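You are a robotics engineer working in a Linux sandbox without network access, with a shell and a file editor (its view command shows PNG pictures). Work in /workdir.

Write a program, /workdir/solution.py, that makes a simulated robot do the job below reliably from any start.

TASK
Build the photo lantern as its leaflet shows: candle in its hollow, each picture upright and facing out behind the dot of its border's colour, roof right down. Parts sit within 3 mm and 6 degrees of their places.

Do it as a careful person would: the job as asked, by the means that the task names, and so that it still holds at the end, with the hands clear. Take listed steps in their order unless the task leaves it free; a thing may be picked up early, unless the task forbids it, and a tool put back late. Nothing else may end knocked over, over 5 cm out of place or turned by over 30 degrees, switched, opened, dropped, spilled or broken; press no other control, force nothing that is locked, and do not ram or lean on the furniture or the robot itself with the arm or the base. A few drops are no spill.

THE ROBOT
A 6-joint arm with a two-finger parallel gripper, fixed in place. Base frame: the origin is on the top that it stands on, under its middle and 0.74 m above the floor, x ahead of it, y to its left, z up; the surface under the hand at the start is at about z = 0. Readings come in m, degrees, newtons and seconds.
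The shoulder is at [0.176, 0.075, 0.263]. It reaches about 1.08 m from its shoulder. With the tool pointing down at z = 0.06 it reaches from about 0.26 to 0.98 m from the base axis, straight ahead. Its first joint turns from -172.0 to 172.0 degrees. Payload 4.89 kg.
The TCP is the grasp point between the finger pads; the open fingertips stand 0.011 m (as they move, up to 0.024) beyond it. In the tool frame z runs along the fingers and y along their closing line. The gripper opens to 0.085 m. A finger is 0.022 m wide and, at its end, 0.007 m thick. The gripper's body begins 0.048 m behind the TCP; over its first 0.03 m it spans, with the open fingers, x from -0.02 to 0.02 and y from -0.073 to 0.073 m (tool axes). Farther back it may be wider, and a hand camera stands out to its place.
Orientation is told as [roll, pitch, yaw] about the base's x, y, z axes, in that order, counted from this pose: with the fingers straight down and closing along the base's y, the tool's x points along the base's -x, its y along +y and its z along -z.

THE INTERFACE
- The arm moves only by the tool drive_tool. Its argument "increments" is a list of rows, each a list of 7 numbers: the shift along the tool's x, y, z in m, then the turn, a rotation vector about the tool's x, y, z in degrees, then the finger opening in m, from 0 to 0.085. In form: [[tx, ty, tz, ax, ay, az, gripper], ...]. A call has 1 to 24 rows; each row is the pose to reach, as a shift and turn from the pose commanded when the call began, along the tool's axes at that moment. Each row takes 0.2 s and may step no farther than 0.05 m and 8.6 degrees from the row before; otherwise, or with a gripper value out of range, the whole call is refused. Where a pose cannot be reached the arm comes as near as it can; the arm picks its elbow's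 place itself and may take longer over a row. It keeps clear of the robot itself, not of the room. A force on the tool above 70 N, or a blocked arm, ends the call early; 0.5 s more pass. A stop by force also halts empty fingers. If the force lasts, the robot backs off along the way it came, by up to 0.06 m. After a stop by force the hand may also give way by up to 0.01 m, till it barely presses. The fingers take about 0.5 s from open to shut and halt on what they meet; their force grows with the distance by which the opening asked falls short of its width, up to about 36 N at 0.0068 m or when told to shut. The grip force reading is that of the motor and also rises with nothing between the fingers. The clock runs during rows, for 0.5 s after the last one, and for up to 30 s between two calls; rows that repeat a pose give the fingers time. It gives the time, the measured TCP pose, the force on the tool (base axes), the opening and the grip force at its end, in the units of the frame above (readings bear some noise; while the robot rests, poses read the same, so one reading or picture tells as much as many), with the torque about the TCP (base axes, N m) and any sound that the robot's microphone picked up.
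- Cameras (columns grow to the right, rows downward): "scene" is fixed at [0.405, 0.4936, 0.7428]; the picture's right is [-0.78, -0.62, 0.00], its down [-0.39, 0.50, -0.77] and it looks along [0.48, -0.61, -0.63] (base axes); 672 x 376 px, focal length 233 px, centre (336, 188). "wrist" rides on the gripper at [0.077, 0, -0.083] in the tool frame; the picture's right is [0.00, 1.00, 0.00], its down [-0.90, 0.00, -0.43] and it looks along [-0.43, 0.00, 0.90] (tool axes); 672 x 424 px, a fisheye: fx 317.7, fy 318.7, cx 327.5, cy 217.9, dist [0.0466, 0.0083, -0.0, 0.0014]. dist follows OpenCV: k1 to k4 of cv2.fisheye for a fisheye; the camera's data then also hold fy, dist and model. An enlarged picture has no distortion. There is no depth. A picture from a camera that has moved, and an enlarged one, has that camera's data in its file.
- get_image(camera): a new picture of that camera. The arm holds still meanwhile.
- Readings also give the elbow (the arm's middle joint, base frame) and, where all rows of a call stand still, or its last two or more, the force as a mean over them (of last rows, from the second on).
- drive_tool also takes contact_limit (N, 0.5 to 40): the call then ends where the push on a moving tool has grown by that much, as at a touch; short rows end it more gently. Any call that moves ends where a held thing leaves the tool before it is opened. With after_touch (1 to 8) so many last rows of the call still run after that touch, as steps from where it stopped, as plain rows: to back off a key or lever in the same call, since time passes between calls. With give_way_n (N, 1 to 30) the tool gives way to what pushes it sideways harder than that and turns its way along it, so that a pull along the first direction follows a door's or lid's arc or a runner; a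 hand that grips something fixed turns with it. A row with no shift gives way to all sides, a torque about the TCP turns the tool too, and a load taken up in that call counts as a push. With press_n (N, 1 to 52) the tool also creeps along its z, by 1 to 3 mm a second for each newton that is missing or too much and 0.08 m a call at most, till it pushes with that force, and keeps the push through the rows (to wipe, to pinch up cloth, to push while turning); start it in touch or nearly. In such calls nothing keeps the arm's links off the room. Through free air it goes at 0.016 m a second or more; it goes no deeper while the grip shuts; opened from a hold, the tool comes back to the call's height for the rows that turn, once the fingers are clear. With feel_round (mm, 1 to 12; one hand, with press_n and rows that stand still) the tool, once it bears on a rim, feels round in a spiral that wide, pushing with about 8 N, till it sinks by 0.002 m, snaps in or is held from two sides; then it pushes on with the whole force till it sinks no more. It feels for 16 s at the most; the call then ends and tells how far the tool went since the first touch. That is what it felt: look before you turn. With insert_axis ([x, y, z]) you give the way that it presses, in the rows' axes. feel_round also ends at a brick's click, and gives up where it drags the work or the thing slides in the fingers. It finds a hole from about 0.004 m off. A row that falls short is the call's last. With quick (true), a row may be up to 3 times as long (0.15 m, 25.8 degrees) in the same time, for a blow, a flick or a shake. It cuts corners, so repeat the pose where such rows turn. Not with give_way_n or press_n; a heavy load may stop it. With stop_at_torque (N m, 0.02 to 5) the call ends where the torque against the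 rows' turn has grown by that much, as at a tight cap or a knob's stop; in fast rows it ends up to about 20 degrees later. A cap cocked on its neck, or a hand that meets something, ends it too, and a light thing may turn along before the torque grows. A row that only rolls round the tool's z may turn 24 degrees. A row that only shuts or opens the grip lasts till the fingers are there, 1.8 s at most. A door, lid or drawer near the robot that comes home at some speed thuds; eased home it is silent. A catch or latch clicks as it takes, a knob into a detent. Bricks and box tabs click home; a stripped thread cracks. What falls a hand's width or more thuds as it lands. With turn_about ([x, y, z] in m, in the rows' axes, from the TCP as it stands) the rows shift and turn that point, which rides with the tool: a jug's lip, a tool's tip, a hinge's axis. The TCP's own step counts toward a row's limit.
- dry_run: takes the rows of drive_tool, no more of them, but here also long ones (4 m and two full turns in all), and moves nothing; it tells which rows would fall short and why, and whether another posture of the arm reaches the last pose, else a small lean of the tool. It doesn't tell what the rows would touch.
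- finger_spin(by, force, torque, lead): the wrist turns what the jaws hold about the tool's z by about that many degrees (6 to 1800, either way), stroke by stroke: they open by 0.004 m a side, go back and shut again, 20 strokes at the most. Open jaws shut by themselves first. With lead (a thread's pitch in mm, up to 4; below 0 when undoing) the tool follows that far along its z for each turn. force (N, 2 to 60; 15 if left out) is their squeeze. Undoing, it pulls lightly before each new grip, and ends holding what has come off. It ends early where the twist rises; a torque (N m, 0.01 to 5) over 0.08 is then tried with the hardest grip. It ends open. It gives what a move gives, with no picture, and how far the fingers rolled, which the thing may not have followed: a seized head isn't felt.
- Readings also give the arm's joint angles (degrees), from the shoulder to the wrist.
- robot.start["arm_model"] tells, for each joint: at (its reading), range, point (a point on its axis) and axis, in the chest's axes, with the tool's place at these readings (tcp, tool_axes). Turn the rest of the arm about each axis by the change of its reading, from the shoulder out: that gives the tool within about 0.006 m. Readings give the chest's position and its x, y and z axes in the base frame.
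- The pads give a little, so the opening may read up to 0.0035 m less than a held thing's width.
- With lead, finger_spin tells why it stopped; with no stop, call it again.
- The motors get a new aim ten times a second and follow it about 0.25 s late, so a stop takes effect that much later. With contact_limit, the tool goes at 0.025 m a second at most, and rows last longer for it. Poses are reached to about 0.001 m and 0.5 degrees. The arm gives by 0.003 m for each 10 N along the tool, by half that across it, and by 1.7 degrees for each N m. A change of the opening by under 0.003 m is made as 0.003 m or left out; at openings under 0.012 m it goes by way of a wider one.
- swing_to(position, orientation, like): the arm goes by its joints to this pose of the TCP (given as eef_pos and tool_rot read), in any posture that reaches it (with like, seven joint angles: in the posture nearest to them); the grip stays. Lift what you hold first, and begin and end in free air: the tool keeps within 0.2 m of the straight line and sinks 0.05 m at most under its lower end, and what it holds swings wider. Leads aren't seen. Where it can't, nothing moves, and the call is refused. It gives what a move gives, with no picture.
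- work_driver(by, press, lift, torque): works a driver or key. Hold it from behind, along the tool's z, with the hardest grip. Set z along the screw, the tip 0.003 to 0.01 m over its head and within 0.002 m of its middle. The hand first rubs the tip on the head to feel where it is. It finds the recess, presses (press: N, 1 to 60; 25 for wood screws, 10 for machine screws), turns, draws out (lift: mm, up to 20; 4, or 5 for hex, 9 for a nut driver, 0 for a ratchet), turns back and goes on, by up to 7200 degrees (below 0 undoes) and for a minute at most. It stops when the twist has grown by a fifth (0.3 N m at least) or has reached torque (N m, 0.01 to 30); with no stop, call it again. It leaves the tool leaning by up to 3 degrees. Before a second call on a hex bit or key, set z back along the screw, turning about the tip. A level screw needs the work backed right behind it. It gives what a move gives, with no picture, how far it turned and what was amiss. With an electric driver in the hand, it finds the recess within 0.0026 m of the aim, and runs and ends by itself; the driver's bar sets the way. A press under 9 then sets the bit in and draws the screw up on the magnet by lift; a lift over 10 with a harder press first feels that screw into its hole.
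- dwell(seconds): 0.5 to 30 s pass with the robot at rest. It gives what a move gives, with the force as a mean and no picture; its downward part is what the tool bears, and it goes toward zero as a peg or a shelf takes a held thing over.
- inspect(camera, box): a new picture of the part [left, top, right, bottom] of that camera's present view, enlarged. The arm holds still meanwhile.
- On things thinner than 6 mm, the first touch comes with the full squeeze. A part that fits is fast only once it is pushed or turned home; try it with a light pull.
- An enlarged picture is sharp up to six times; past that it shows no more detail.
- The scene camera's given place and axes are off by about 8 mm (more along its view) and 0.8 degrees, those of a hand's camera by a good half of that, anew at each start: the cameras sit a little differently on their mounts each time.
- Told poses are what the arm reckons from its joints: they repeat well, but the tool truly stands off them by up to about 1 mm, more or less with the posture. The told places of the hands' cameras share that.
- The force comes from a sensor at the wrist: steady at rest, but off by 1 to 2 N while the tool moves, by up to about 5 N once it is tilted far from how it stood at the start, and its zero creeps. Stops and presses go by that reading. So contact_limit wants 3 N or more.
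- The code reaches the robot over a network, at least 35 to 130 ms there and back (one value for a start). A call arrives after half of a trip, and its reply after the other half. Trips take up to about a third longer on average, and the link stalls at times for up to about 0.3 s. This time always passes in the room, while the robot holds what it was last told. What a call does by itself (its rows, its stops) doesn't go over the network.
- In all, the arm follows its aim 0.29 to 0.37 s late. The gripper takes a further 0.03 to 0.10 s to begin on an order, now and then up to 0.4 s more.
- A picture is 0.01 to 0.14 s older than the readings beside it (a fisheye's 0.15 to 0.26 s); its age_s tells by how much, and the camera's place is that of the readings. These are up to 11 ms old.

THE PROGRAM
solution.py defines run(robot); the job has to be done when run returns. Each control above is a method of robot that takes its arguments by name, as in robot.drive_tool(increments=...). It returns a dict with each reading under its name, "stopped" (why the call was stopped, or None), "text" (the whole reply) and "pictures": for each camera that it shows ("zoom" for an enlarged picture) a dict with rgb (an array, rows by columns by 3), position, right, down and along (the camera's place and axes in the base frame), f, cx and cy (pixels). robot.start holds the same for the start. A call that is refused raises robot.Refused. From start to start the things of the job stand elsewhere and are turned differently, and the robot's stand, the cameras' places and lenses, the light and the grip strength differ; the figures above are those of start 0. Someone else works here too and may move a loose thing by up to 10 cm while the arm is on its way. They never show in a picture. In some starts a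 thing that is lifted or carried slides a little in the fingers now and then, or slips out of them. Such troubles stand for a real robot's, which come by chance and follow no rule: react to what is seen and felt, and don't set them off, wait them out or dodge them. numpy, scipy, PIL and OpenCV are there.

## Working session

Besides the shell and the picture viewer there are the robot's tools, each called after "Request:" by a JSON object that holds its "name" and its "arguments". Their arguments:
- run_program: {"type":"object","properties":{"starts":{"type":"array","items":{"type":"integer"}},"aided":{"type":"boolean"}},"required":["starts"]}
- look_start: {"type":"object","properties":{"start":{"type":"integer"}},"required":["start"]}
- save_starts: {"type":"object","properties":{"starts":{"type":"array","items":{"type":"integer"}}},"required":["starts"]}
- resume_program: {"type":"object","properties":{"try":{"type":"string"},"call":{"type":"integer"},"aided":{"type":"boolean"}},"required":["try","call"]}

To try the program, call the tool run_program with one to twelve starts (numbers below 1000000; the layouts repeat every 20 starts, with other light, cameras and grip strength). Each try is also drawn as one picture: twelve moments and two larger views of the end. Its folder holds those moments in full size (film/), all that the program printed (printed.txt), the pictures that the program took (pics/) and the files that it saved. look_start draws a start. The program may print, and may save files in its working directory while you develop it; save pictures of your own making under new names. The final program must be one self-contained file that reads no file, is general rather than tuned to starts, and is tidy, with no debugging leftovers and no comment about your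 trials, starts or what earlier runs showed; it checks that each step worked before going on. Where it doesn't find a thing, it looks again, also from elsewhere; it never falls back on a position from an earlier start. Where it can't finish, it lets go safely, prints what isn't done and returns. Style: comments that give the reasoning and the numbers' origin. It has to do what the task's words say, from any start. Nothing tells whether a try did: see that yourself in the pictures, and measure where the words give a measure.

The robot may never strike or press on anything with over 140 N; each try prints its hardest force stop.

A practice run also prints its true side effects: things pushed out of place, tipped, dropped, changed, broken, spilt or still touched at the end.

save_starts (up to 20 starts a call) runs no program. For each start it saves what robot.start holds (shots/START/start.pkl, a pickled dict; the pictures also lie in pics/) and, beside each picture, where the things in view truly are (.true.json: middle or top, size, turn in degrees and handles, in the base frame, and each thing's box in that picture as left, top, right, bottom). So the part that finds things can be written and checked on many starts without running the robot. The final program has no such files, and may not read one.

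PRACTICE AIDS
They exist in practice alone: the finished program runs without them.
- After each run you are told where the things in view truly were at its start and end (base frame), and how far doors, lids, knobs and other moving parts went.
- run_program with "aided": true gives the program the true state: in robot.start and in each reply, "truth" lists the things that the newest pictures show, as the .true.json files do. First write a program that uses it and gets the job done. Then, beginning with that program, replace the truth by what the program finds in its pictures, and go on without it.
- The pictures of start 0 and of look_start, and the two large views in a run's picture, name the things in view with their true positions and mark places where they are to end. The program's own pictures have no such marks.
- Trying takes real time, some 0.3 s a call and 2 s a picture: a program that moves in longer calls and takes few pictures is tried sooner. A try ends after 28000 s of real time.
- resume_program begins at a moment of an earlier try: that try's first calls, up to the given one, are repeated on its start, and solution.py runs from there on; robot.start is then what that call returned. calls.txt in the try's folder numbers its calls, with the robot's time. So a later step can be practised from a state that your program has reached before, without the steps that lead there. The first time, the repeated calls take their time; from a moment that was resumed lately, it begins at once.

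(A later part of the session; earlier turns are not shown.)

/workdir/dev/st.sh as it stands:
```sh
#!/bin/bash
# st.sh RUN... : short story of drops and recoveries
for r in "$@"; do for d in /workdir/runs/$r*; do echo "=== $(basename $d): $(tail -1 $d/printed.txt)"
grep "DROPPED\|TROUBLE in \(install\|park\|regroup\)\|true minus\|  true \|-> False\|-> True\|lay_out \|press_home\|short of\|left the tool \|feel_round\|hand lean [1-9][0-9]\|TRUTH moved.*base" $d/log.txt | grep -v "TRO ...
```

Request:
{"name": "run_program", "arguments": {"starts": [108,110,111,113,114,115,118,122], "aided": true}}

```text
start 108: the program ran to its end; ended at 846 s after 1111 calls; force stops 0; side effects: none; picture: runs/042_start108/film.png
truly, at the start (base frame, m): plaster lantern base middle [0.452, -0.359, 0.022], turned 40.0 degrees; battery candle middle [0.579, -0.274, 0.027], turned -180.0 degrees; grooved post middle [0.78, -0.379, 0.073], turned -180.0 degrees; grooved post middle [0.726, -0.379, 0.073], turned 180.0 degrees; grooved post middle [0.672, -0.379, 0.073], turned -180.0 degrees; grooved post middle [0.618, -0.379, 0.073], turned -180.0 degrees; lake pane middle [0.139, -0.417, 0.058], turned -180.0 degrees; sunset pane middle [0.259, -0.417, 0.058], turned -180.0 degrees; daisy pane middle [0.259, -0.302, 0.058], turned -180.0 degrees; poppy pane middle [0.139, -0.302, 0.058], turned -180.0 degrees; lantern roof middle [0.699, -0.254, 0.043], turned -180.0 degrees
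truly, at the end (base frame, m): plaster lantern base middle [0.471, -0.318, 0.071], turned 125.0 degrees; battery candle middle [0.457, -0.281, 0.028], turned -30.0 degrees; grooved post middle [0.402, -0.285, 0.103], turned 33.0 degrees; grooved post middle [0.416, -0.264, 0.016], turned 10.0 degrees; grooved post middle [0.375, -0.449, 0.016], turned 81.0 degrees; grooved post middle [0.47, -0.239, 0.024], turned -57.0 degrees; lake pane middle [0.453, -0.205, 0.027], turned -163.0 degrees; sunset pane middle [0.259, -0.417, 0.058], turned 180.0 degrees; daisy pane middle [0.259, -0.302, 0.058], turned 180.0 degrees; poppy pane middle [0.139, -0.302, 0.058], turned 180.0 degrees; lantern roof middle [0.699, -0.254, 0.043], turned 180.0 degrees; photo lantern project board middle [0.444, -0.334, 0.013], turned 180.0 degrees; photo lantern leaflet middle [0.441, -0.616, 0.133], turned 180.0 degrees
the arm didn't get there (the held thing left the tool)
the candle isn't in the fingers
the arm didn't get there (the held thing left the tool)
the post 1 isn't in the fingers
the arm didn't get there (the held thing left the tool)
the post 3 isn't in the fingers
the arm didn't get there (stopped in row 4: the held thing left the tool; the commanded pose is now the measured one)
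the post 4 isn't in the fingers
the arm didn't get there (the held thing left the tool)
the blue pane isn't in the fingers
the post 1 is no longer in its place
the base isn't where it was
the base is nowhere to be seen
the base is nowhere to be seen
the base is nowhere to be seen
the base is nowhere to be seen
the base is nowhere to be seen
the arm didn't get there (stopped in row 8: the held thing left the tool; the commanded pose is now the measured one)
the post 1 isn't in the fingers
the base is nowhere to be seen
Not done: post 1, orange pane, green pane, red pane, roof
VERDICT BAD [(np.float64(43.757170840903235), 0, 90, 'candle'), (np.float64(268.10537107637356), 35.0, 0, 'roof'), (np.float64(32.21520109995916), 2.0, 98, 'post'), (np.float64(81.9335588076821), 25.0, 90, 'post'), (np.float64(133.62703638833338), 44.0, 90, 'post'), (np.float64(66.18611675411992), 2.0, 98, 'post'), (np.float64(148.14706220791993), 108.0, 97, 'lake'), (np.float64(245.48151085111255), 145.0, 2, 'sunset'), (np.float64(191.57147236161313), 35.0, 2, 'daisy'), (np.float64(365.75743390638854), 55.0, 2, 'poppy')] worst 365.8 mm 145 deg

start 110: the program ran to its end; ended at 770 s after 827 calls; force stops 0; side effects: none; picture: runs/042_start110/film.png
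truly, at the start (base frame, m): plaster lantern base middle [0.419, -0.279, 0.022], turned 10.0 degrees; battery candle middle [0.582, -0.225, 0.027], turned 180.0 degrees; grooved post middle [0.783, -0.331, 0.073], turned 180.0 degrees; grooved post middle [0.729, -0.331, 0.073], turned 180.0 degrees; grooved post middle [0.675, -0.331, 0.073], turned 180.0 degrees; grooved post middle [0.621, -0.331, 0.073], turned 180.0 degrees; lake pane middle [0.142, -0.368, 0.058], turned 180.0 degrees; sunset pane middle [0.262, -0.368, 0.058], turned 180.0 degrees; daisy pane middle [0.262, -0.253, 0.058], turned 180.0 degrees; poppy pane middle [0.142, -0.253, 0.058], turned 180.0 degrees; lantern roof middle [0.702, -0.206, 0.043], turned 180.0 degrees; photo lantern project board middle [0.447, -0.285, 0.013], turned 180.0 degrees
truly, at the end (base frame, m): plaster lantern base middle [0.419, -0.279, 0.022], turned 10.0 degrees; battery candle middle [0.411, -0.27, 0.048], turned 40.0 degrees; grooved post middle [0.783, -0.331, 0.073], turned 180.0 degrees; grooved post middle [0.729, -0.331, 0.073], turned 180.0 degrees; grooved post middle [0.675, -0.331, 0.073], turned 180.0 degrees; grooved post middle [0.621, -0.331, 0.073], turned 180.0 degrees; lake pane middle [0.142, -0.368, 0.058], turned 180.0 degrees; sunset pane middle [0.262, -0.368, 0.058], turned 180.0 degrees; daisy pane middle [0.262, -0.253, 0.058], turned 180.0 degrees; poppy pane middle [0.142, -0.253, 0.058], turned 180.0 degrees; lantern roof middle [0.702, -0.206, 0.043], turned 180.0 degrees; photo lantern leaflet middle [0.437, -0.572, 0.133], turned 179.0 degrees; photo lantern project board middle [0.447, -0.285, 0.013], turned 180.0 degrees
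the arm didn't get there (the held thing left the tool)
the candle isn't in the fingers
the arm didn't get there (it fell short)
the candle is nowhere to be seen
the candle is nowhere to be seen
the candle is nowhere to be seen
the candle is nowhere to be seen
the candle is nowhere to be seen
the candle is nowhere to be seen
the candle is nowhere to be seen
the candle is nowhere to be seen
the candle is nowhere to be seen
the candle is nowhere to be seen
the candle is nowhere to be seen
the candle is nowhere to be seen
Not done: candle, post 1, post 2, post 3, post 4, blue pane, orange pane, green pane, red pane, roof
VERDICT BAD [(np.float64(12.111564721372686), 0, 90, 'candle'), (np.float64(318.1485344929314), 10.0, 0, 'roof'), (np.float64(318.4891512519495), 10.0, 0, 'post'), (np.float64(264.6580229007256), 10.0, 0, 'post'), (np.float64(210.91324924303578), 10.0, 0, 'post'), (np.float64(157.343345352731), 10.0, 0, 'post'), (np.float64(300.1496086693229), 10.0, 2, 'lake'), (np.float64(145.74100177087468), 100.0, 2, 'sunset'), (np.float64(199.0200923733232), 80.0, 2, 'daisy'), (np.float64(292.5362263778019), 170.0, 2, 'poppy')] worst 318.5 mm 170 deg

start 111: the program ran to its end; ended at 1367 s after 1250 calls; force stops 0; side effects: none; picture: runs/042_start111/film.png
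truly, at the start (base frame, m): plaster lantern base middle [0.454, -0.07, 0.022], turned 43.0 degrees; battery candle middle [0.497, 0.115, 0.027], turned -87.0 degrees; grooved post middle [0.728, 0.19, 0.073], turned -135.0 degrees; grooved post middle [0.69, 0.152, 0.073], turned -135.0 degrees; grooved post middle [0.651, 0.114, 0.073], turned -135.0 degrees; grooved post middle [0.613, 0.076, 0.073], turned -135.0 degrees; lake pane middle [0.299, -0.288, 0.058], turned -135.0 degrees; sunset pane middle [0.384, -0.204, 0.058], turned -135.0 degrees; daisy pane middle [0.304, -0.122, 0.058], turned -135.0 degrees; poppy pane middle [0.218, -0.206, 0.058], turned -135.0 degrees; lantern roof middle [0.612, 0.202, 0.043], turned -45.0 degrees; photo lantern leaflet middle [0.645, -0.23, 0.133], turned -135.0 degrees; photo lantern project board middle [0.458, -0.014, 0.013], turned -135.0 degrees
truly, at the end (base frame, m): plaster lantern base middle [0.454, -0.07, 0.022], turned 43.0 degrees; grooved post middle [0.455, -0.014, 0.085], turned -46.0 degrees; grooved post middle [0.51, -0.072, 0.085], turned -136.0 degrees; grooved post middle [0.397, -0.069, 0.085], turned 133.0 degrees; lake pane middle [0.426, -0.042, 0.084], turned -137.0 degrees; daisy pane middle [0.483, -0.043, 0.084], turned 134.0 degrees; lantern roof middle [0.454, -0.07, 0.169], turned -136.0 degrees; photo lantern project board middle [0.458, -0.014, 0.013], turned -135.0 degrees; photo lantern leaflet middle [0.645, -0.23, 0.133], turned -135.0 degrees
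the arm didn't get there (the held thing left the tool)
the candle isn't in the fingers
the arm didn't get there (the held thing left the tool)
the post 1 isn't in the fingers
the arm didn't get there (the held thing left the tool)
the post 3 isn't in the fingers
the arm didn't get there (stopped in row 8: the held thing left the tool; the commanded pose is now the measured one)
the post 3 isn't in the fingers
the arm didn't get there (the held thing left the tool)
the blue pane isn't in the fingers
the arm didn't get there (the held thing left the tool)
the orange pane isn't in the fingers
the arm didn't get there (the held thing left the tool)
the green pane isn't in the fingers
the arm didn't get there (the held thing left the tool)
the red pane isn't in the fingers
the arm didn't get there (the held thing left the tool)
the roof isn't in the fingers
The lantern is built.
VERDICT BAD [(np.float64(0.46663056321032415), 0.0, 180, 'post')] worst 1.4 mm 180 deg

start 113: the program ran to its end; ended at 1254 s after 1137 calls; force stops 0; side effects: none; picture: runs/042_start113/film.png
truly, at the start (base frame, m): plaster lantern base middle [0.44, -0.312, 0.022], turned -101.0 degrees; battery candle middle [0.587, -0.26, 0.027], turned -179.0 degrees; grooved post middle [0.79, -0.36, 0.073], turned -179.0 degrees; grooved post middle [0.736, -0.361, 0.073], turned -179.0 degrees; grooved post middle [0.682, -0.363, 0.073], turned -179.0 degrees; grooved post middle [0.628, -0.364, 0.073], turned -179.0 degrees; lake pane middle [0.15, -0.415, 0.058], turned -179.0 degrees; sunset pane middle [0.27, -0.412, 0.058], turned -179.0 degrees; daisy pane middle [0.267, -0.297, 0.058], turned -179.0 degrees; poppy pane middle [0.148, -0.3, 0.058], turned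 -179.0 degrees; lantern roof middle [0.706, -0.237, 0.043], turned -179.0 degrees; photo lantern leaflet middle [0.342, -0.623, 0.133], turned -180.0 degrees; photo lantern project board middle [0.453, -0.324, 0.013], turned -179.0 degrees
truly, at the end (base frame, m): plaster lantern base middle [0.44, -0.312, 0.022], turned -101.0 degrees; battery candle middle [0.44, -0.311, 0.047], turned 162.0 degrees; grooved post middle [0.408, -0.265, 0.085], turned -101.0 degrees; grooved post middle [0.393, -0.344, 0.085], turned 78.0 degrees; grooved post middle [0.471, -0.359, 0.085], turned -11.0 degrees; grooved post middle [0.487, -0.281, 0.085], turned -101.0 degrees; lake pane middle [0.329, -0.342, 0.029], turned -58.0 degrees; sunset pane middle [0.271, -0.415, 0.058], turned -179.0 degrees; daisy pane middle [0.268, -0.3, 0.058], turned -179.0 degrees; poppy pane middle [0.148, -0.303, 0.058], turned -179.0 degrees; lantern roof middle [0.706, -0.237, 0.043], turned -179.0 degrees; photo lantern project board middle [0.453, -0.324, 0.013], turned -179.0 degrees; photo lantern leaflet middle [0.342, -0.623, 0.133], turned -180.0 degrees
the arm didn't get there (the held thing left the tool)
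the candle isn't in the fingers
the arm didn't get there (the held thing left the tool)
the post 1 isn't in the fingers
the arm didn't get there (the held thing left the tool)
the post 3 isn't in the fingers
the arm didn't get there (the held thing left the tool)
the blue pane isn't in the fingers
the blue pane can't be got at
the blue pane can't be got at
the blue pane can't be got at
the blue pane can't be got at
the blue pane can't be got at
the blue pane can't be got at
the blue pane can't be got at
the blue pane can't be got at
the blue pane can't be got at
the blue pane can't be got at
Not done: blue pane, orange pane, green pane, red pane, roof
VERDICT BAD [(np.float64(303.6140477645921), 12.0, 0, 'roof'), (np.float64(0.6409845587840342), 0.0, 180, 'post'), (np.float64(161.57013276008516), 137.0, 87, 'lake'), (np.float64(228.2856666746724), 12.0, 2, 'sunset'), (np.float64(174.1287751054618), 168.0, 2, 'daisy'), (np.float64(254.07244344476135), 78.0, 2, 'poppy')] worst 303.6 mm 180 deg

start 114: the program ran to its end; ended at 1131 s after 1124 calls; force stops 0; side effects: none; picture: runs/042_start114/film.png
truly, at the start (base frame, m): plaster lantern base middle [0.318, -0.501, 0.022], turned -100.0 degrees; battery candle middle [0.214, -0.371, 0.027], turned -89.0 degrees; grooved post middle [0.315, -0.168, 0.073], turned -89.0 degrees; grooved post middle [0.316, -0.222, 0.073], turned -89.0 degrees; grooved post middle [0.317, -0.276, 0.073], turned -89.0 degrees; grooved post middle [0.318, -0.33, 0.073], turned -89.0 degrees; lake pane middle [0.364, -0.809, 0.058], turned -89.0 degrees; sunset pane middle [0.362, -0.689, 0.058], turned -89.0 degrees; daisy pane middle [0.247, -0.691, 0.058], turned -89.0 degrees; poppy pane middle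 [0.249, -0.811, 0.058], turned -89.0 degrees; lantern roof middle [0.213, -0.269, 0.043], turned 19.0 degrees; cardboard base middle [0.321, -0.007, 0.005], turned 106.0 degrees
truly, at the end (base frame, m): plaster lantern base middle [0.318, -0.501, 0.022], turned -100.0 degrees; battery candle middle [0.318, -0.502, 0.047], turned -43.0 degrees; grooved post middle [0.285, -0.455, 0.085], turned 170.0 degrees; grooved post middle [0.271, -0.534, 0.085], turned 170.0 degrees; grooved post middle [0.364, -0.469, 0.085], turned -99.0 degrees; grooved post middle [0.35, -0.548, 0.085], turned -100.0 degrees; lake pane middle [0.357, -0.508, 0.084], turned 80.0 degrees; sunset pane middle [0.325, -0.462, 0.084], turned -10.0 degrees; daisy pane middle [0.229, -0.553, 0.028], turned 29.0 degrees; poppy pane middle [0.249, -0.811, 0.058], turned -89.0 degrees; lantern roof middle [0.213, -0.269, 0.043], turned 19.0 degrees; photo lantern project board middle [0.276, -0.505, 0.013], turned -89.0 degrees
the arm didn't get there (the held thing left the tool)
the candle isn't in the fingers
the arm didn't get there (the held thing left the tool)
the arm didn't get there (the held thing left the tool)
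the post 3 isn't in the fingers
the arm didn't get there (the held thing left the tool)
the blue pane isn't in the fingers
the blue pane can't be got at
the arm didn't get there (it fell short)
the arm didn't get there (the held thing left the tool)
the orange pane isn't in the fingers
the arm didn't get there (the held thing left the tool)
the green pane isn't in the fingers
the green pane can't be got at
the green pane can't be got at
the green pane can't be got at
the green pane can't be got at
the green pane can't be got at
the green pane can't be got at
Not done: green pane, red pane, roof
VERDICT BAD [(np.float64(283.9885385011162), 29.0, 0, 'roof'), (np.float64(0.3960190758408991), 180.0, 180, 'sunset'), (np.float64(100.13902696991154), 39.0, 90, 'daisy'), (np.float64(319.38587321532003), 11.0, 2, 'poppy')] worst 319.4 mm 180 deg

start 115: the program ran to its end; ended at 805 s after 966 calls; force stops 0; side effects: none; picture: runs/042_start115/film.png
truly, at the start (base frame, m): plaster lantern base middle [0.403, -0.33, 0.022], turned 54.0 degrees; battery candle middle [0.583, -0.267, 0.027], turned -180.0 degrees; grooved post middle [0.784, -0.372, 0.073], turned -180.0 degrees; grooved post middle [0.73, -0.372, 0.073], turned -180.0 degrees; grooved post middle [0.676, -0.372, 0.073], turned -180.0 degrees; grooved post middle [0.622, -0.372, 0.073], turned -180.0 degrees; lake pane middle [0.143, -0.411, 0.058], turned -180.0 degrees; sunset pane middle [0.263, -0.411, 0.058], turned -180.0 degrees; daisy pane middle [0.263, -0.296, 0.058], turned -180.0 degrees; poppy pane middle [0.143, -0.296, 0.058], turned -180.0 degrees; lantern roof middle [0.707, -0.274, 0.043], turned -116.0 degrees; photo lantern leaflet middle [0.51, -0.619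, 0.133], turned 179.0 degrees; photo lantern project board middle [0.448, -0.327, 0.013], turned -180.0 degrees
truly, at the end (base frame, m): plaster lantern base middle [0.403, -0.33, 0.022], turned 54.0 degrees; battery candle middle [0.396, -0.332, 0.042], turned -8.0 degrees; grooved post middle [0.784, -0.372, 0.073], turned -180.0 degrees; grooved post middle [0.73, -0.372, 0.073], turned -180.0 degrees; grooved post middle [0.676, -0.372, 0.073], turned -180.0 degrees; grooved post middle [0.622, -0.372, 0.073], turned -180.0 degrees; lake pane middle [0.143, -0.411, 0.058], turned -180.0 degrees; sunset pane middle [0.263, -0.411, 0.058], turned -180.0 degrees; daisy pane middle [0.263, -0.296, 0.058], turned -180.0 degrees; poppy pane middle [0.143, -0.296, 0.058], turned -180.0 degrees; lantern roof middle [0.707, -0.274, 0.043], turned -116.0 degrees; photo lantern leaflet middle [0.51, -0.619, 0.133], turned 179.0 degrees; photo lantern project board middle [0.448, -0.327, 0.013], turned -180.0 degrees
the arm didn't get there (the held thing left the tool)
the candle isn't in the fingers
the candle is nowhere to be seen
the candle is nowhere to be seen
the candle is nowhere to be seen
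the candle is nowhere to be seen
the candle is nowhere to be seen
the candle is nowhere to be seen
the candle is nowhere to be seen
the candle is nowhere to be seen
the candle is nowhere to be seen
the candle is nowhere to be seen
the candle is nowhere to be seen
the candle is nowhere to be seen
the candle is nowhere to be seen
Not done: candle, post 1, post 2, post 3, post 4, blue pane, orange pane, green pane, red pane, roof
VERDICT BAD [(np.float64(8.665448632355915), 0, 136, 'candle'), (np.float64(333.6952052397517), 10.0, 0, 'roof'), (np.float64(329.2989616973824), 36.0, 0, 'post'), (np.float64(276.1159029838329), 36.0, 0, 'post'), (np.float64(223.32527305744128), 36.0, 0, 'post'), (np.float64(171.29028954317263), 36.0, 0, 'post'), (np.float64(251.8298928877513), 54.0, 2, 'lake'), (np.float64(128.88512346572284), 144.0, 2, 'sunset'), (np.float64(165.57375577360025), 36.0, 2, 'daisy'), (np.float64(299.0958531461685), 126.0, 2, 'poppy')] worst 333.7 mm 144 deg

start 118: the program ran to its end; ended at 895 s after 1066 calls; force stops 0; side effects: none; picture: runs/042_start118/film.png
truly, at the start (base frame, m): plaster lantern base middle [0.423, -0.414, 0.022], turned -8.0 degrees; battery candle middle [0.545, -0.281, 0.027], turned 125.0 degrees; grooved post middle [0.802, -0.382, 0.073], turned 179.0 degrees; grooved post middle [0.748, -0.381, 0.073], turned 179.0 degrees; grooved post middle [0.694, -0.38, 0.073], turned 179.0 degrees; grooved post middle [0.64, -0.38, 0.073], turned 179.0 degrees; lake pane middle [0.161, -0.411, 0.058], turned 179.0 degrees; sunset pane middle [0.281, -0.413, 0.058], turned 179.0 degrees; daisy pane middle [0.282, -0.298, 0.058], turned 179.0 degrees; poppy pane middle [0.162, -0.296, 0.058], turned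 179.0 degrees; lantern roof middle [0.723, -0.256, 0.043], turned 179.0 degrees; photo lantern project board middle [0.467, -0.332, 0.013], turned 179.0 degrees; photo lantern leaflet middle [0.474, -0.626, 0.133], turned -179.0 degrees
truly, at the end (base frame, m): plaster lantern base middle [0.423, -0.414, 0.022], turned -8.0 degrees; battery candle middle [0.426, -0.214, 0.022], turned -176.0 degrees; grooved post middle [0.802, -0.382, 0.073], turned 179.0 degrees; grooved post middle [0.748, -0.381, 0.073], turned 179.0 degrees; grooved post middle [0.694, -0.38, 0.073], turned 179.0 degrees; grooved post middle [0.64, -0.38, 0.073], turned 179.0 degrees; lake pane middle [0.161, -0.411, 0.058], turned 179.0 degrees; sunset pane middle [0.281, -0.413, 0.058], turned 179.0 degrees; daisy pane middle [0.282, -0.298, 0.058], turned 179.0 degrees; poppy pane middle [0.162, -0.296, 0.058], turned 179.0 degrees; lantern roof middle [0.723, -0.256, 0.043], turned 179.0 degrees; photo lantern leaflet middle [0.474, -0.626, 0.133], turned -179.0 degrees; photo lantern project board middle [0.467, -0.332, 0.013], turned 179.0 degrees
the arm didn't get there (the held thing left the tool)
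the candle isn't in the fingers
the candle is nowhere to be seen
the candle is nowhere to be seen
the candle is nowhere to be seen
the candle is nowhere to be seen
the candle is nowhere to be seen
the candle is nowhere to be seen
the candle is nowhere to be seen
the candle is nowhere to be seen
the candle is nowhere to be seen
the candle is nowhere to be seen
the candle is nowhere to be seen
the candle is nowhere to be seen
the candle is nowhere to be seen
Not done: candle, post 1, post 2, post 3, post 4, blue pane, orange pane, green pane, red pane, roof
VERDICT BAD [(np.float64(201.54178226859062), 0, 136, 'candle'), (np.float64(361.61373038091347), 7.0, 0, 'roof'), (np.float64(334.0442195535283), 7.0, 0, 'post'), (np.float64(280.08148613004454), 7.0, 0, 'post'), (np.float64(226.14096738207974), 7.0, 0, 'post'), (np.float64(172.24088649799128), 7.0, 0, 'post'), (np.float64(271.30868740168455), 7.0, 2, 'lake'), (np.float64(105.73750938535929), 83.0, 2, 'sunset'), (np.float64(219.2595498315052), 97.0, 2, 'daisy'), (np.float64(301.2693084615063), 173.0, 2, 'poppy')] worst 361.6 mm 173 deg

start 122: the program ran to its end; ended at 1323 s after 1332 calls; force stops 0; side effects: none; picture: runs/042_start122/film.png
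truly, at the start (base frame, m): plaster lantern base middle [0.332, -0.562, 0.022], turned 93.0 degrees; battery candle middle [0.225, -0.463, 0.027], turned 120.0 degrees; grooved post middle [0.321, -0.171, 0.073], turned -90.0 degrees; grooved post middle [0.321, -0.225, 0.073], turned -90.0 degrees; grooved post middle [0.321, -0.279, 0.073], turned -90.0 degrees; grooved post middle [0.321, -0.333, 0.073], turned -90.0 degrees; lake pane middle [0.359, -0.812, 0.058], turned -90.0 degrees; sunset pane middle [0.359, -0.692, 0.058], turned -90.0 degrees; daisy pane middle [0.244, -0.692, 0.058], turned -90.0 degrees; poppy pane middle [0.244, -0.812, 0.058], turned -90.0 degrees; lantern roof middle [0.196, -0.252, 0.043], turned -90.0 degrees; photo lantern leaflet middle [0.561, -0.559, 0.133], turned -89.0 degrees; photo lantern project board middle [0.276, -0.507, 0.013], turned -90.0 degrees
truly, at the end (base frame, m): plaster lantern base middle [0.332, -0.562, 0.022], turned 92.0 degrees; grooved post middle [0.371, -0.52, 0.085], turned -178.0 degrees; grooved post middle [0.294, -0.604, 0.085], turned -84.0 degrees; grooved post middle [0.291, -0.523, 0.085], turned -87.0 degrees; lake pane middle [0.292, -0.563, 0.084], turned -88.0 degrees; lantern roof middle [0.332, -0.562, 0.169], turned -88.0 degrees; photo lantern project board middle [0.276, -0.507, 0.013], turned -90.0 degrees; photo lantern leaflet middle [0.561, -0.559, 0.133], turned -89.0 degrees
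the arm didn't get there (the held thing left the tool)
the candle isn't in the fingers
the arm didn't get there (the held thing left the tool)
the arm didn't get there (the held thing left the tool)
the post 3 isn't in the fingers
the arm didn't get there (the held thing left the tool)
the blue pane isn't in the fingers
the arm didn't get there (the held thing left the tool)
the orange pane isn't in the fingers
the arm didn't get there (the held thing left the tool)
the green pane isn't in the fingers
the arm didn't get there (the held thing left the tool)
the red pane isn't in the fingers
the arm didn't get there (stopped in row 5: the held thing left the tool; the commanded pose is now the measured one)
the red pane isn't in the fingers
the arm didn't get there (the held thing left the tool)
the roof isn't in the fingers
the arm didn't get there (stopped in row 4: the held thing left the tool; the commanded pose is now the measured one)
the roof isn't in the fingers
The lantern is built.
VERDICT ok worst 1.1 mm 4 deg
```

```bash
cd /workdir; dev/st.sh 042_start108 | head -30; grep -n -B22 -A40 -m1 "no longer" runs/042_start108/log.txt | grep -v "fit_all\|TRUTH held" | cut -c1-190
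```

```text
=== 042_start108: VERDICT BAD [(np.float64(43.757170840903235), 0, 90, 'candle'), (np.float64(268.10537107637356), 35.0, 0, 'roof'), (np.float64(32.21520109995916), 2.0, 98, 'post'), (np.float64(81.9335588076821), 25.0, 90, 'post'), (np.float64(133.62703638833338), 44.0, 90, 'post'), (np.float64(66.18611675411992), 2.0, 98, 'post'), (np.float64(148.14706220791993), 108.0, 97, 'lake'), (np.float64(245.48151085111255), 145.0, 2, 'sunset'), (np.float64(191.57147236161313), 35.0, 2, 'daisy'), (np.float64(365.75743390638854), 55.0, 2, 'poppy')] worst 365.8 mm 145 deg
 87.3 ## DROPPED candle at [ 451.8 -359.18 226.02]
 116.2 ## DROPPED post 1 at [ 578.22 -353.88 300.06]
 161.3 -> True ('centre', ([ 575.38, -291.77, 17.18]), 'lean 89.7'
 161.3 true minus belief [ 0.62 -0.23 -1.18] yaw -159.0 tilt 90
 161.3 -> hand lean 45')
 273.5 ## DROPPED post 3 at [ 725.6 -378.5 300. ]
 316.0 -> False None
 316.0 true [([0.78, -0.379, 0.073], 0), ([0.718, -0.443, 0.023], 98), ([0.457, -0.302, 0.085], 0), ([0.396, -0.354, 0.085], 0)]
 323.1 -> True ('centre', ([ 718.54, -443.54, 26.76]), 'lean 82.0'
 323.1 true minus belief [-0.54 0.54 -3.76] yaw 172.0 tilt 98
 323.1 lay_out post 3 
 323.1 -> hand lean 52')
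 368.9 -> True ('centre', ([ 543.59, -236.79, 15.87]), 'lean 90.6'
 368.9 true minus belief [0.41 0.79 0.13] yaw 180.0 tilt 90
 368.9 -> hand lean 53')
 438.2 REAL SLIP row 4: the held thing left the tool []
 483.4 -> True ('centre', ([ 779.88, -379. , 73.06]), 'lean 0.1'
 483.4 true minus belief [ 0.12 -0. -0.06] yaw 180.0 tilt 0
 554.2 ## DROPPED blue pane at [ 426.38 -328.03 253.12]
 565.5 press_home blue pane 
 592.2 !! the post 1 is no longer in its place at [ 451.6 -358.3 300.2]
 643.2 -> True ('centre', ([ 461.61, -298.41, 85.9 ]), 'lean 6.6'
 643.2 true minus belief [ 0.39 -0.59 0.1 ] yaw 40.0 tilt 7
 669.0 TRUTH moved plaster lantern base [0.452, -0.359, 0.022] 40.0 -> [0.465, -0.356, 0.159] 38.0 28
 669.0 !! the base isn't where it was at [ 455. -319.7 300.2]
 673.0 TRUTH moved plaster lantern base [0.465, -0.355, 0.158] 38.0 -> [0.471, -0.318, 0.071] 125.0 90
 698.4 !! TROUBLE in regroup the base is nowhere to be seen at [ 568. -318.6 380.9]
 726.7 !! TROUBLE in regroup the base is nowhere to be seen at [ 560.4 -315.3 379.2]
 755.4 !! TROUBLE in regroup the base is nowhere to be seen at [ 465.2 -396.8 379.9]
551- 561.7     match 099 measure PANE [  0.42  -0.27 102.1   -0.14   0.16   0.41] share 0.42 n 53
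552- 565.5     match 100 locate_base BASE [ 0.07 -0.21  0.34  0.   -0.   -0.06] share 0.99 n 115
553- 565.5     fit 100 measure PANE [ 0.03  0.44  0.04 -0.37 -0.04 -0.32] share 0.47 n 63
554- 565.5     match 100 measure PANE [ 0.03  0.75  0.05 -0.01 -0.   -0.83] share 0.67 n 63
555- 565.5 press_home blue pane 
556- 576.6       drive line {'contact_limit': 12} left [-1.16 -1.05  4.31 -0.1  -0.4   0.03] F [1.6, 0.7, 9.1] w 0.0  []
557- 579.6     match 101 locate_base BASE [-0.4   0.59 -0.7   0.02  0.    0.06] share 0.97 n 124
558- 579.6     fit 101 measure PANE [ 0.   -0.28  0.04  0.3  -0.26 -2.83] share 0.69 n 74
559- 579.6     match 101 measure PANE [ 0.26  0.24 -0.16  0.09  0.09 -2.21] share 0.49 n 74
560- 579.6     fit 101 locate_posts POST [ 0.09 -0.13  0.02  0.11  0.14 -0.97] share 0.19 n 168
561- 579.6     fit 101 locate_posts POST [ 0.02 -0.11  0.02  0.14 -0.2  -0.61] share 0.32 n 111
562- 579.6     fit 101 locate_posts POST [-0.   -0.04  0.01  0.06  0.11 -0.03] share 0.99 n 159
563- 579.6     fit 101 locate_posts POST [-0.01  0.04 -0.02  0.11  0.12 -0.11] share 0.97 n 166
564- 581.8     match 102 locate_base BASE [-0.25 -0.99  0.59  0.    0.    0.  ] share 0.98 n 116
565- 581.8     fit 102 measure POST [ 0.53 -0.02 -0.06  0.24 -0.08  0.29] share 0.29 n 155
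566- 581.8     match 102 measure POST [ 0.89 -0.27 -0.13  0.34 -0.06 -0.04] share 0.27 n 152
567- 585.6     match 103 locate_base BASE [ 0.3   0.23 -0.18  0.    0.   -0.06] share 1.00 n 130
568- 585.6     fit 103 measure POST [ 0.66 -0.17  0.12 -0.02 -0.22  0.08] share 0.29 n 116
569- 585.6     match 103 measure POST [0.1  0.47 3.97 0.05 0.06 0.4 ] share 0.32 n 122
570- 592.2     match 104 locate_base BASE [-0.44  0.15  0.09  0.    0.    0.11] share 0.96 n 101
571- 592.2     fit 104 measure POST [ 0.17  0.15  0.05  0.27 -0.36 -0.27] share 0.23 n 115
572- 592.2     match 104 measure POST [ 0.01  0.11  6.04 -0.28  0.21  0.21] share 0.19 n 119
573: 592.2   !! TROUBLE in check the post 1 is no longer in its place at [ 451.6 -358.3  300.2]
574- 592.2   !! TROUBLE in install the post 1 is no longer in its place at [ 451.6 -358.3  300.2]
575- 592.2 regroup (call 538)
576- 594.2 find_base 
577- 600.5     match 105 confirms BASE [ 0.35 -0.13 -0.04 -0.    0.   -0.1 ] share 0.97 n 106
578- 600.5 install post 1 (call 544)
579- 600.5 check post 1 
580- 602.1     match 106 locate_base BASE [-0.01 -0.37 -0.02 -0.    0.    0.05] share 1.00 n 124
581- 602.1     fit 106 measure POST [ 0.66 -0.17  0.08 -0.09 -0.04 -0.13] share 0.31 n 104
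582- 602.1     match 106 measure POST [ 0.3   0.28  2.02 -0.13  0.04  0.1 ] share 0.34 n 106
583- 605.9     match 107 locate_base BASE [ 0.27  0.46 -0.37  0.    0.   -0.06] share 0.97 n 119
584- 605.9     fit 107 measure POST [ 0.7  -0.13  0.2   0.41  0.2   0.37] share 0.50 n 121
585- 605.9     match 107 measure POST [ 0.19 -0.32  0.02  0.37 -0.08  0.05] share 0.42 n 121
586- 612.5     match 108 locate_base BASE [-0.47 -0.02  0.39  0.    0.01  0.1 ] share 0.98 n 112
587- 612.5     fit 108 measure POST [ 0.22 -0.06 -0.    0.23  0.33 -0.47] share 0.27 n 162
588- 612.5     match 108 measure POST [-0.22 -0.49  1.93 -0.18  0.22  0.35] share 0.24 n 170
589- 612.5 pick post 1 
590- 612.5 seek post 1 
591- 625.7 examine post 1 
```

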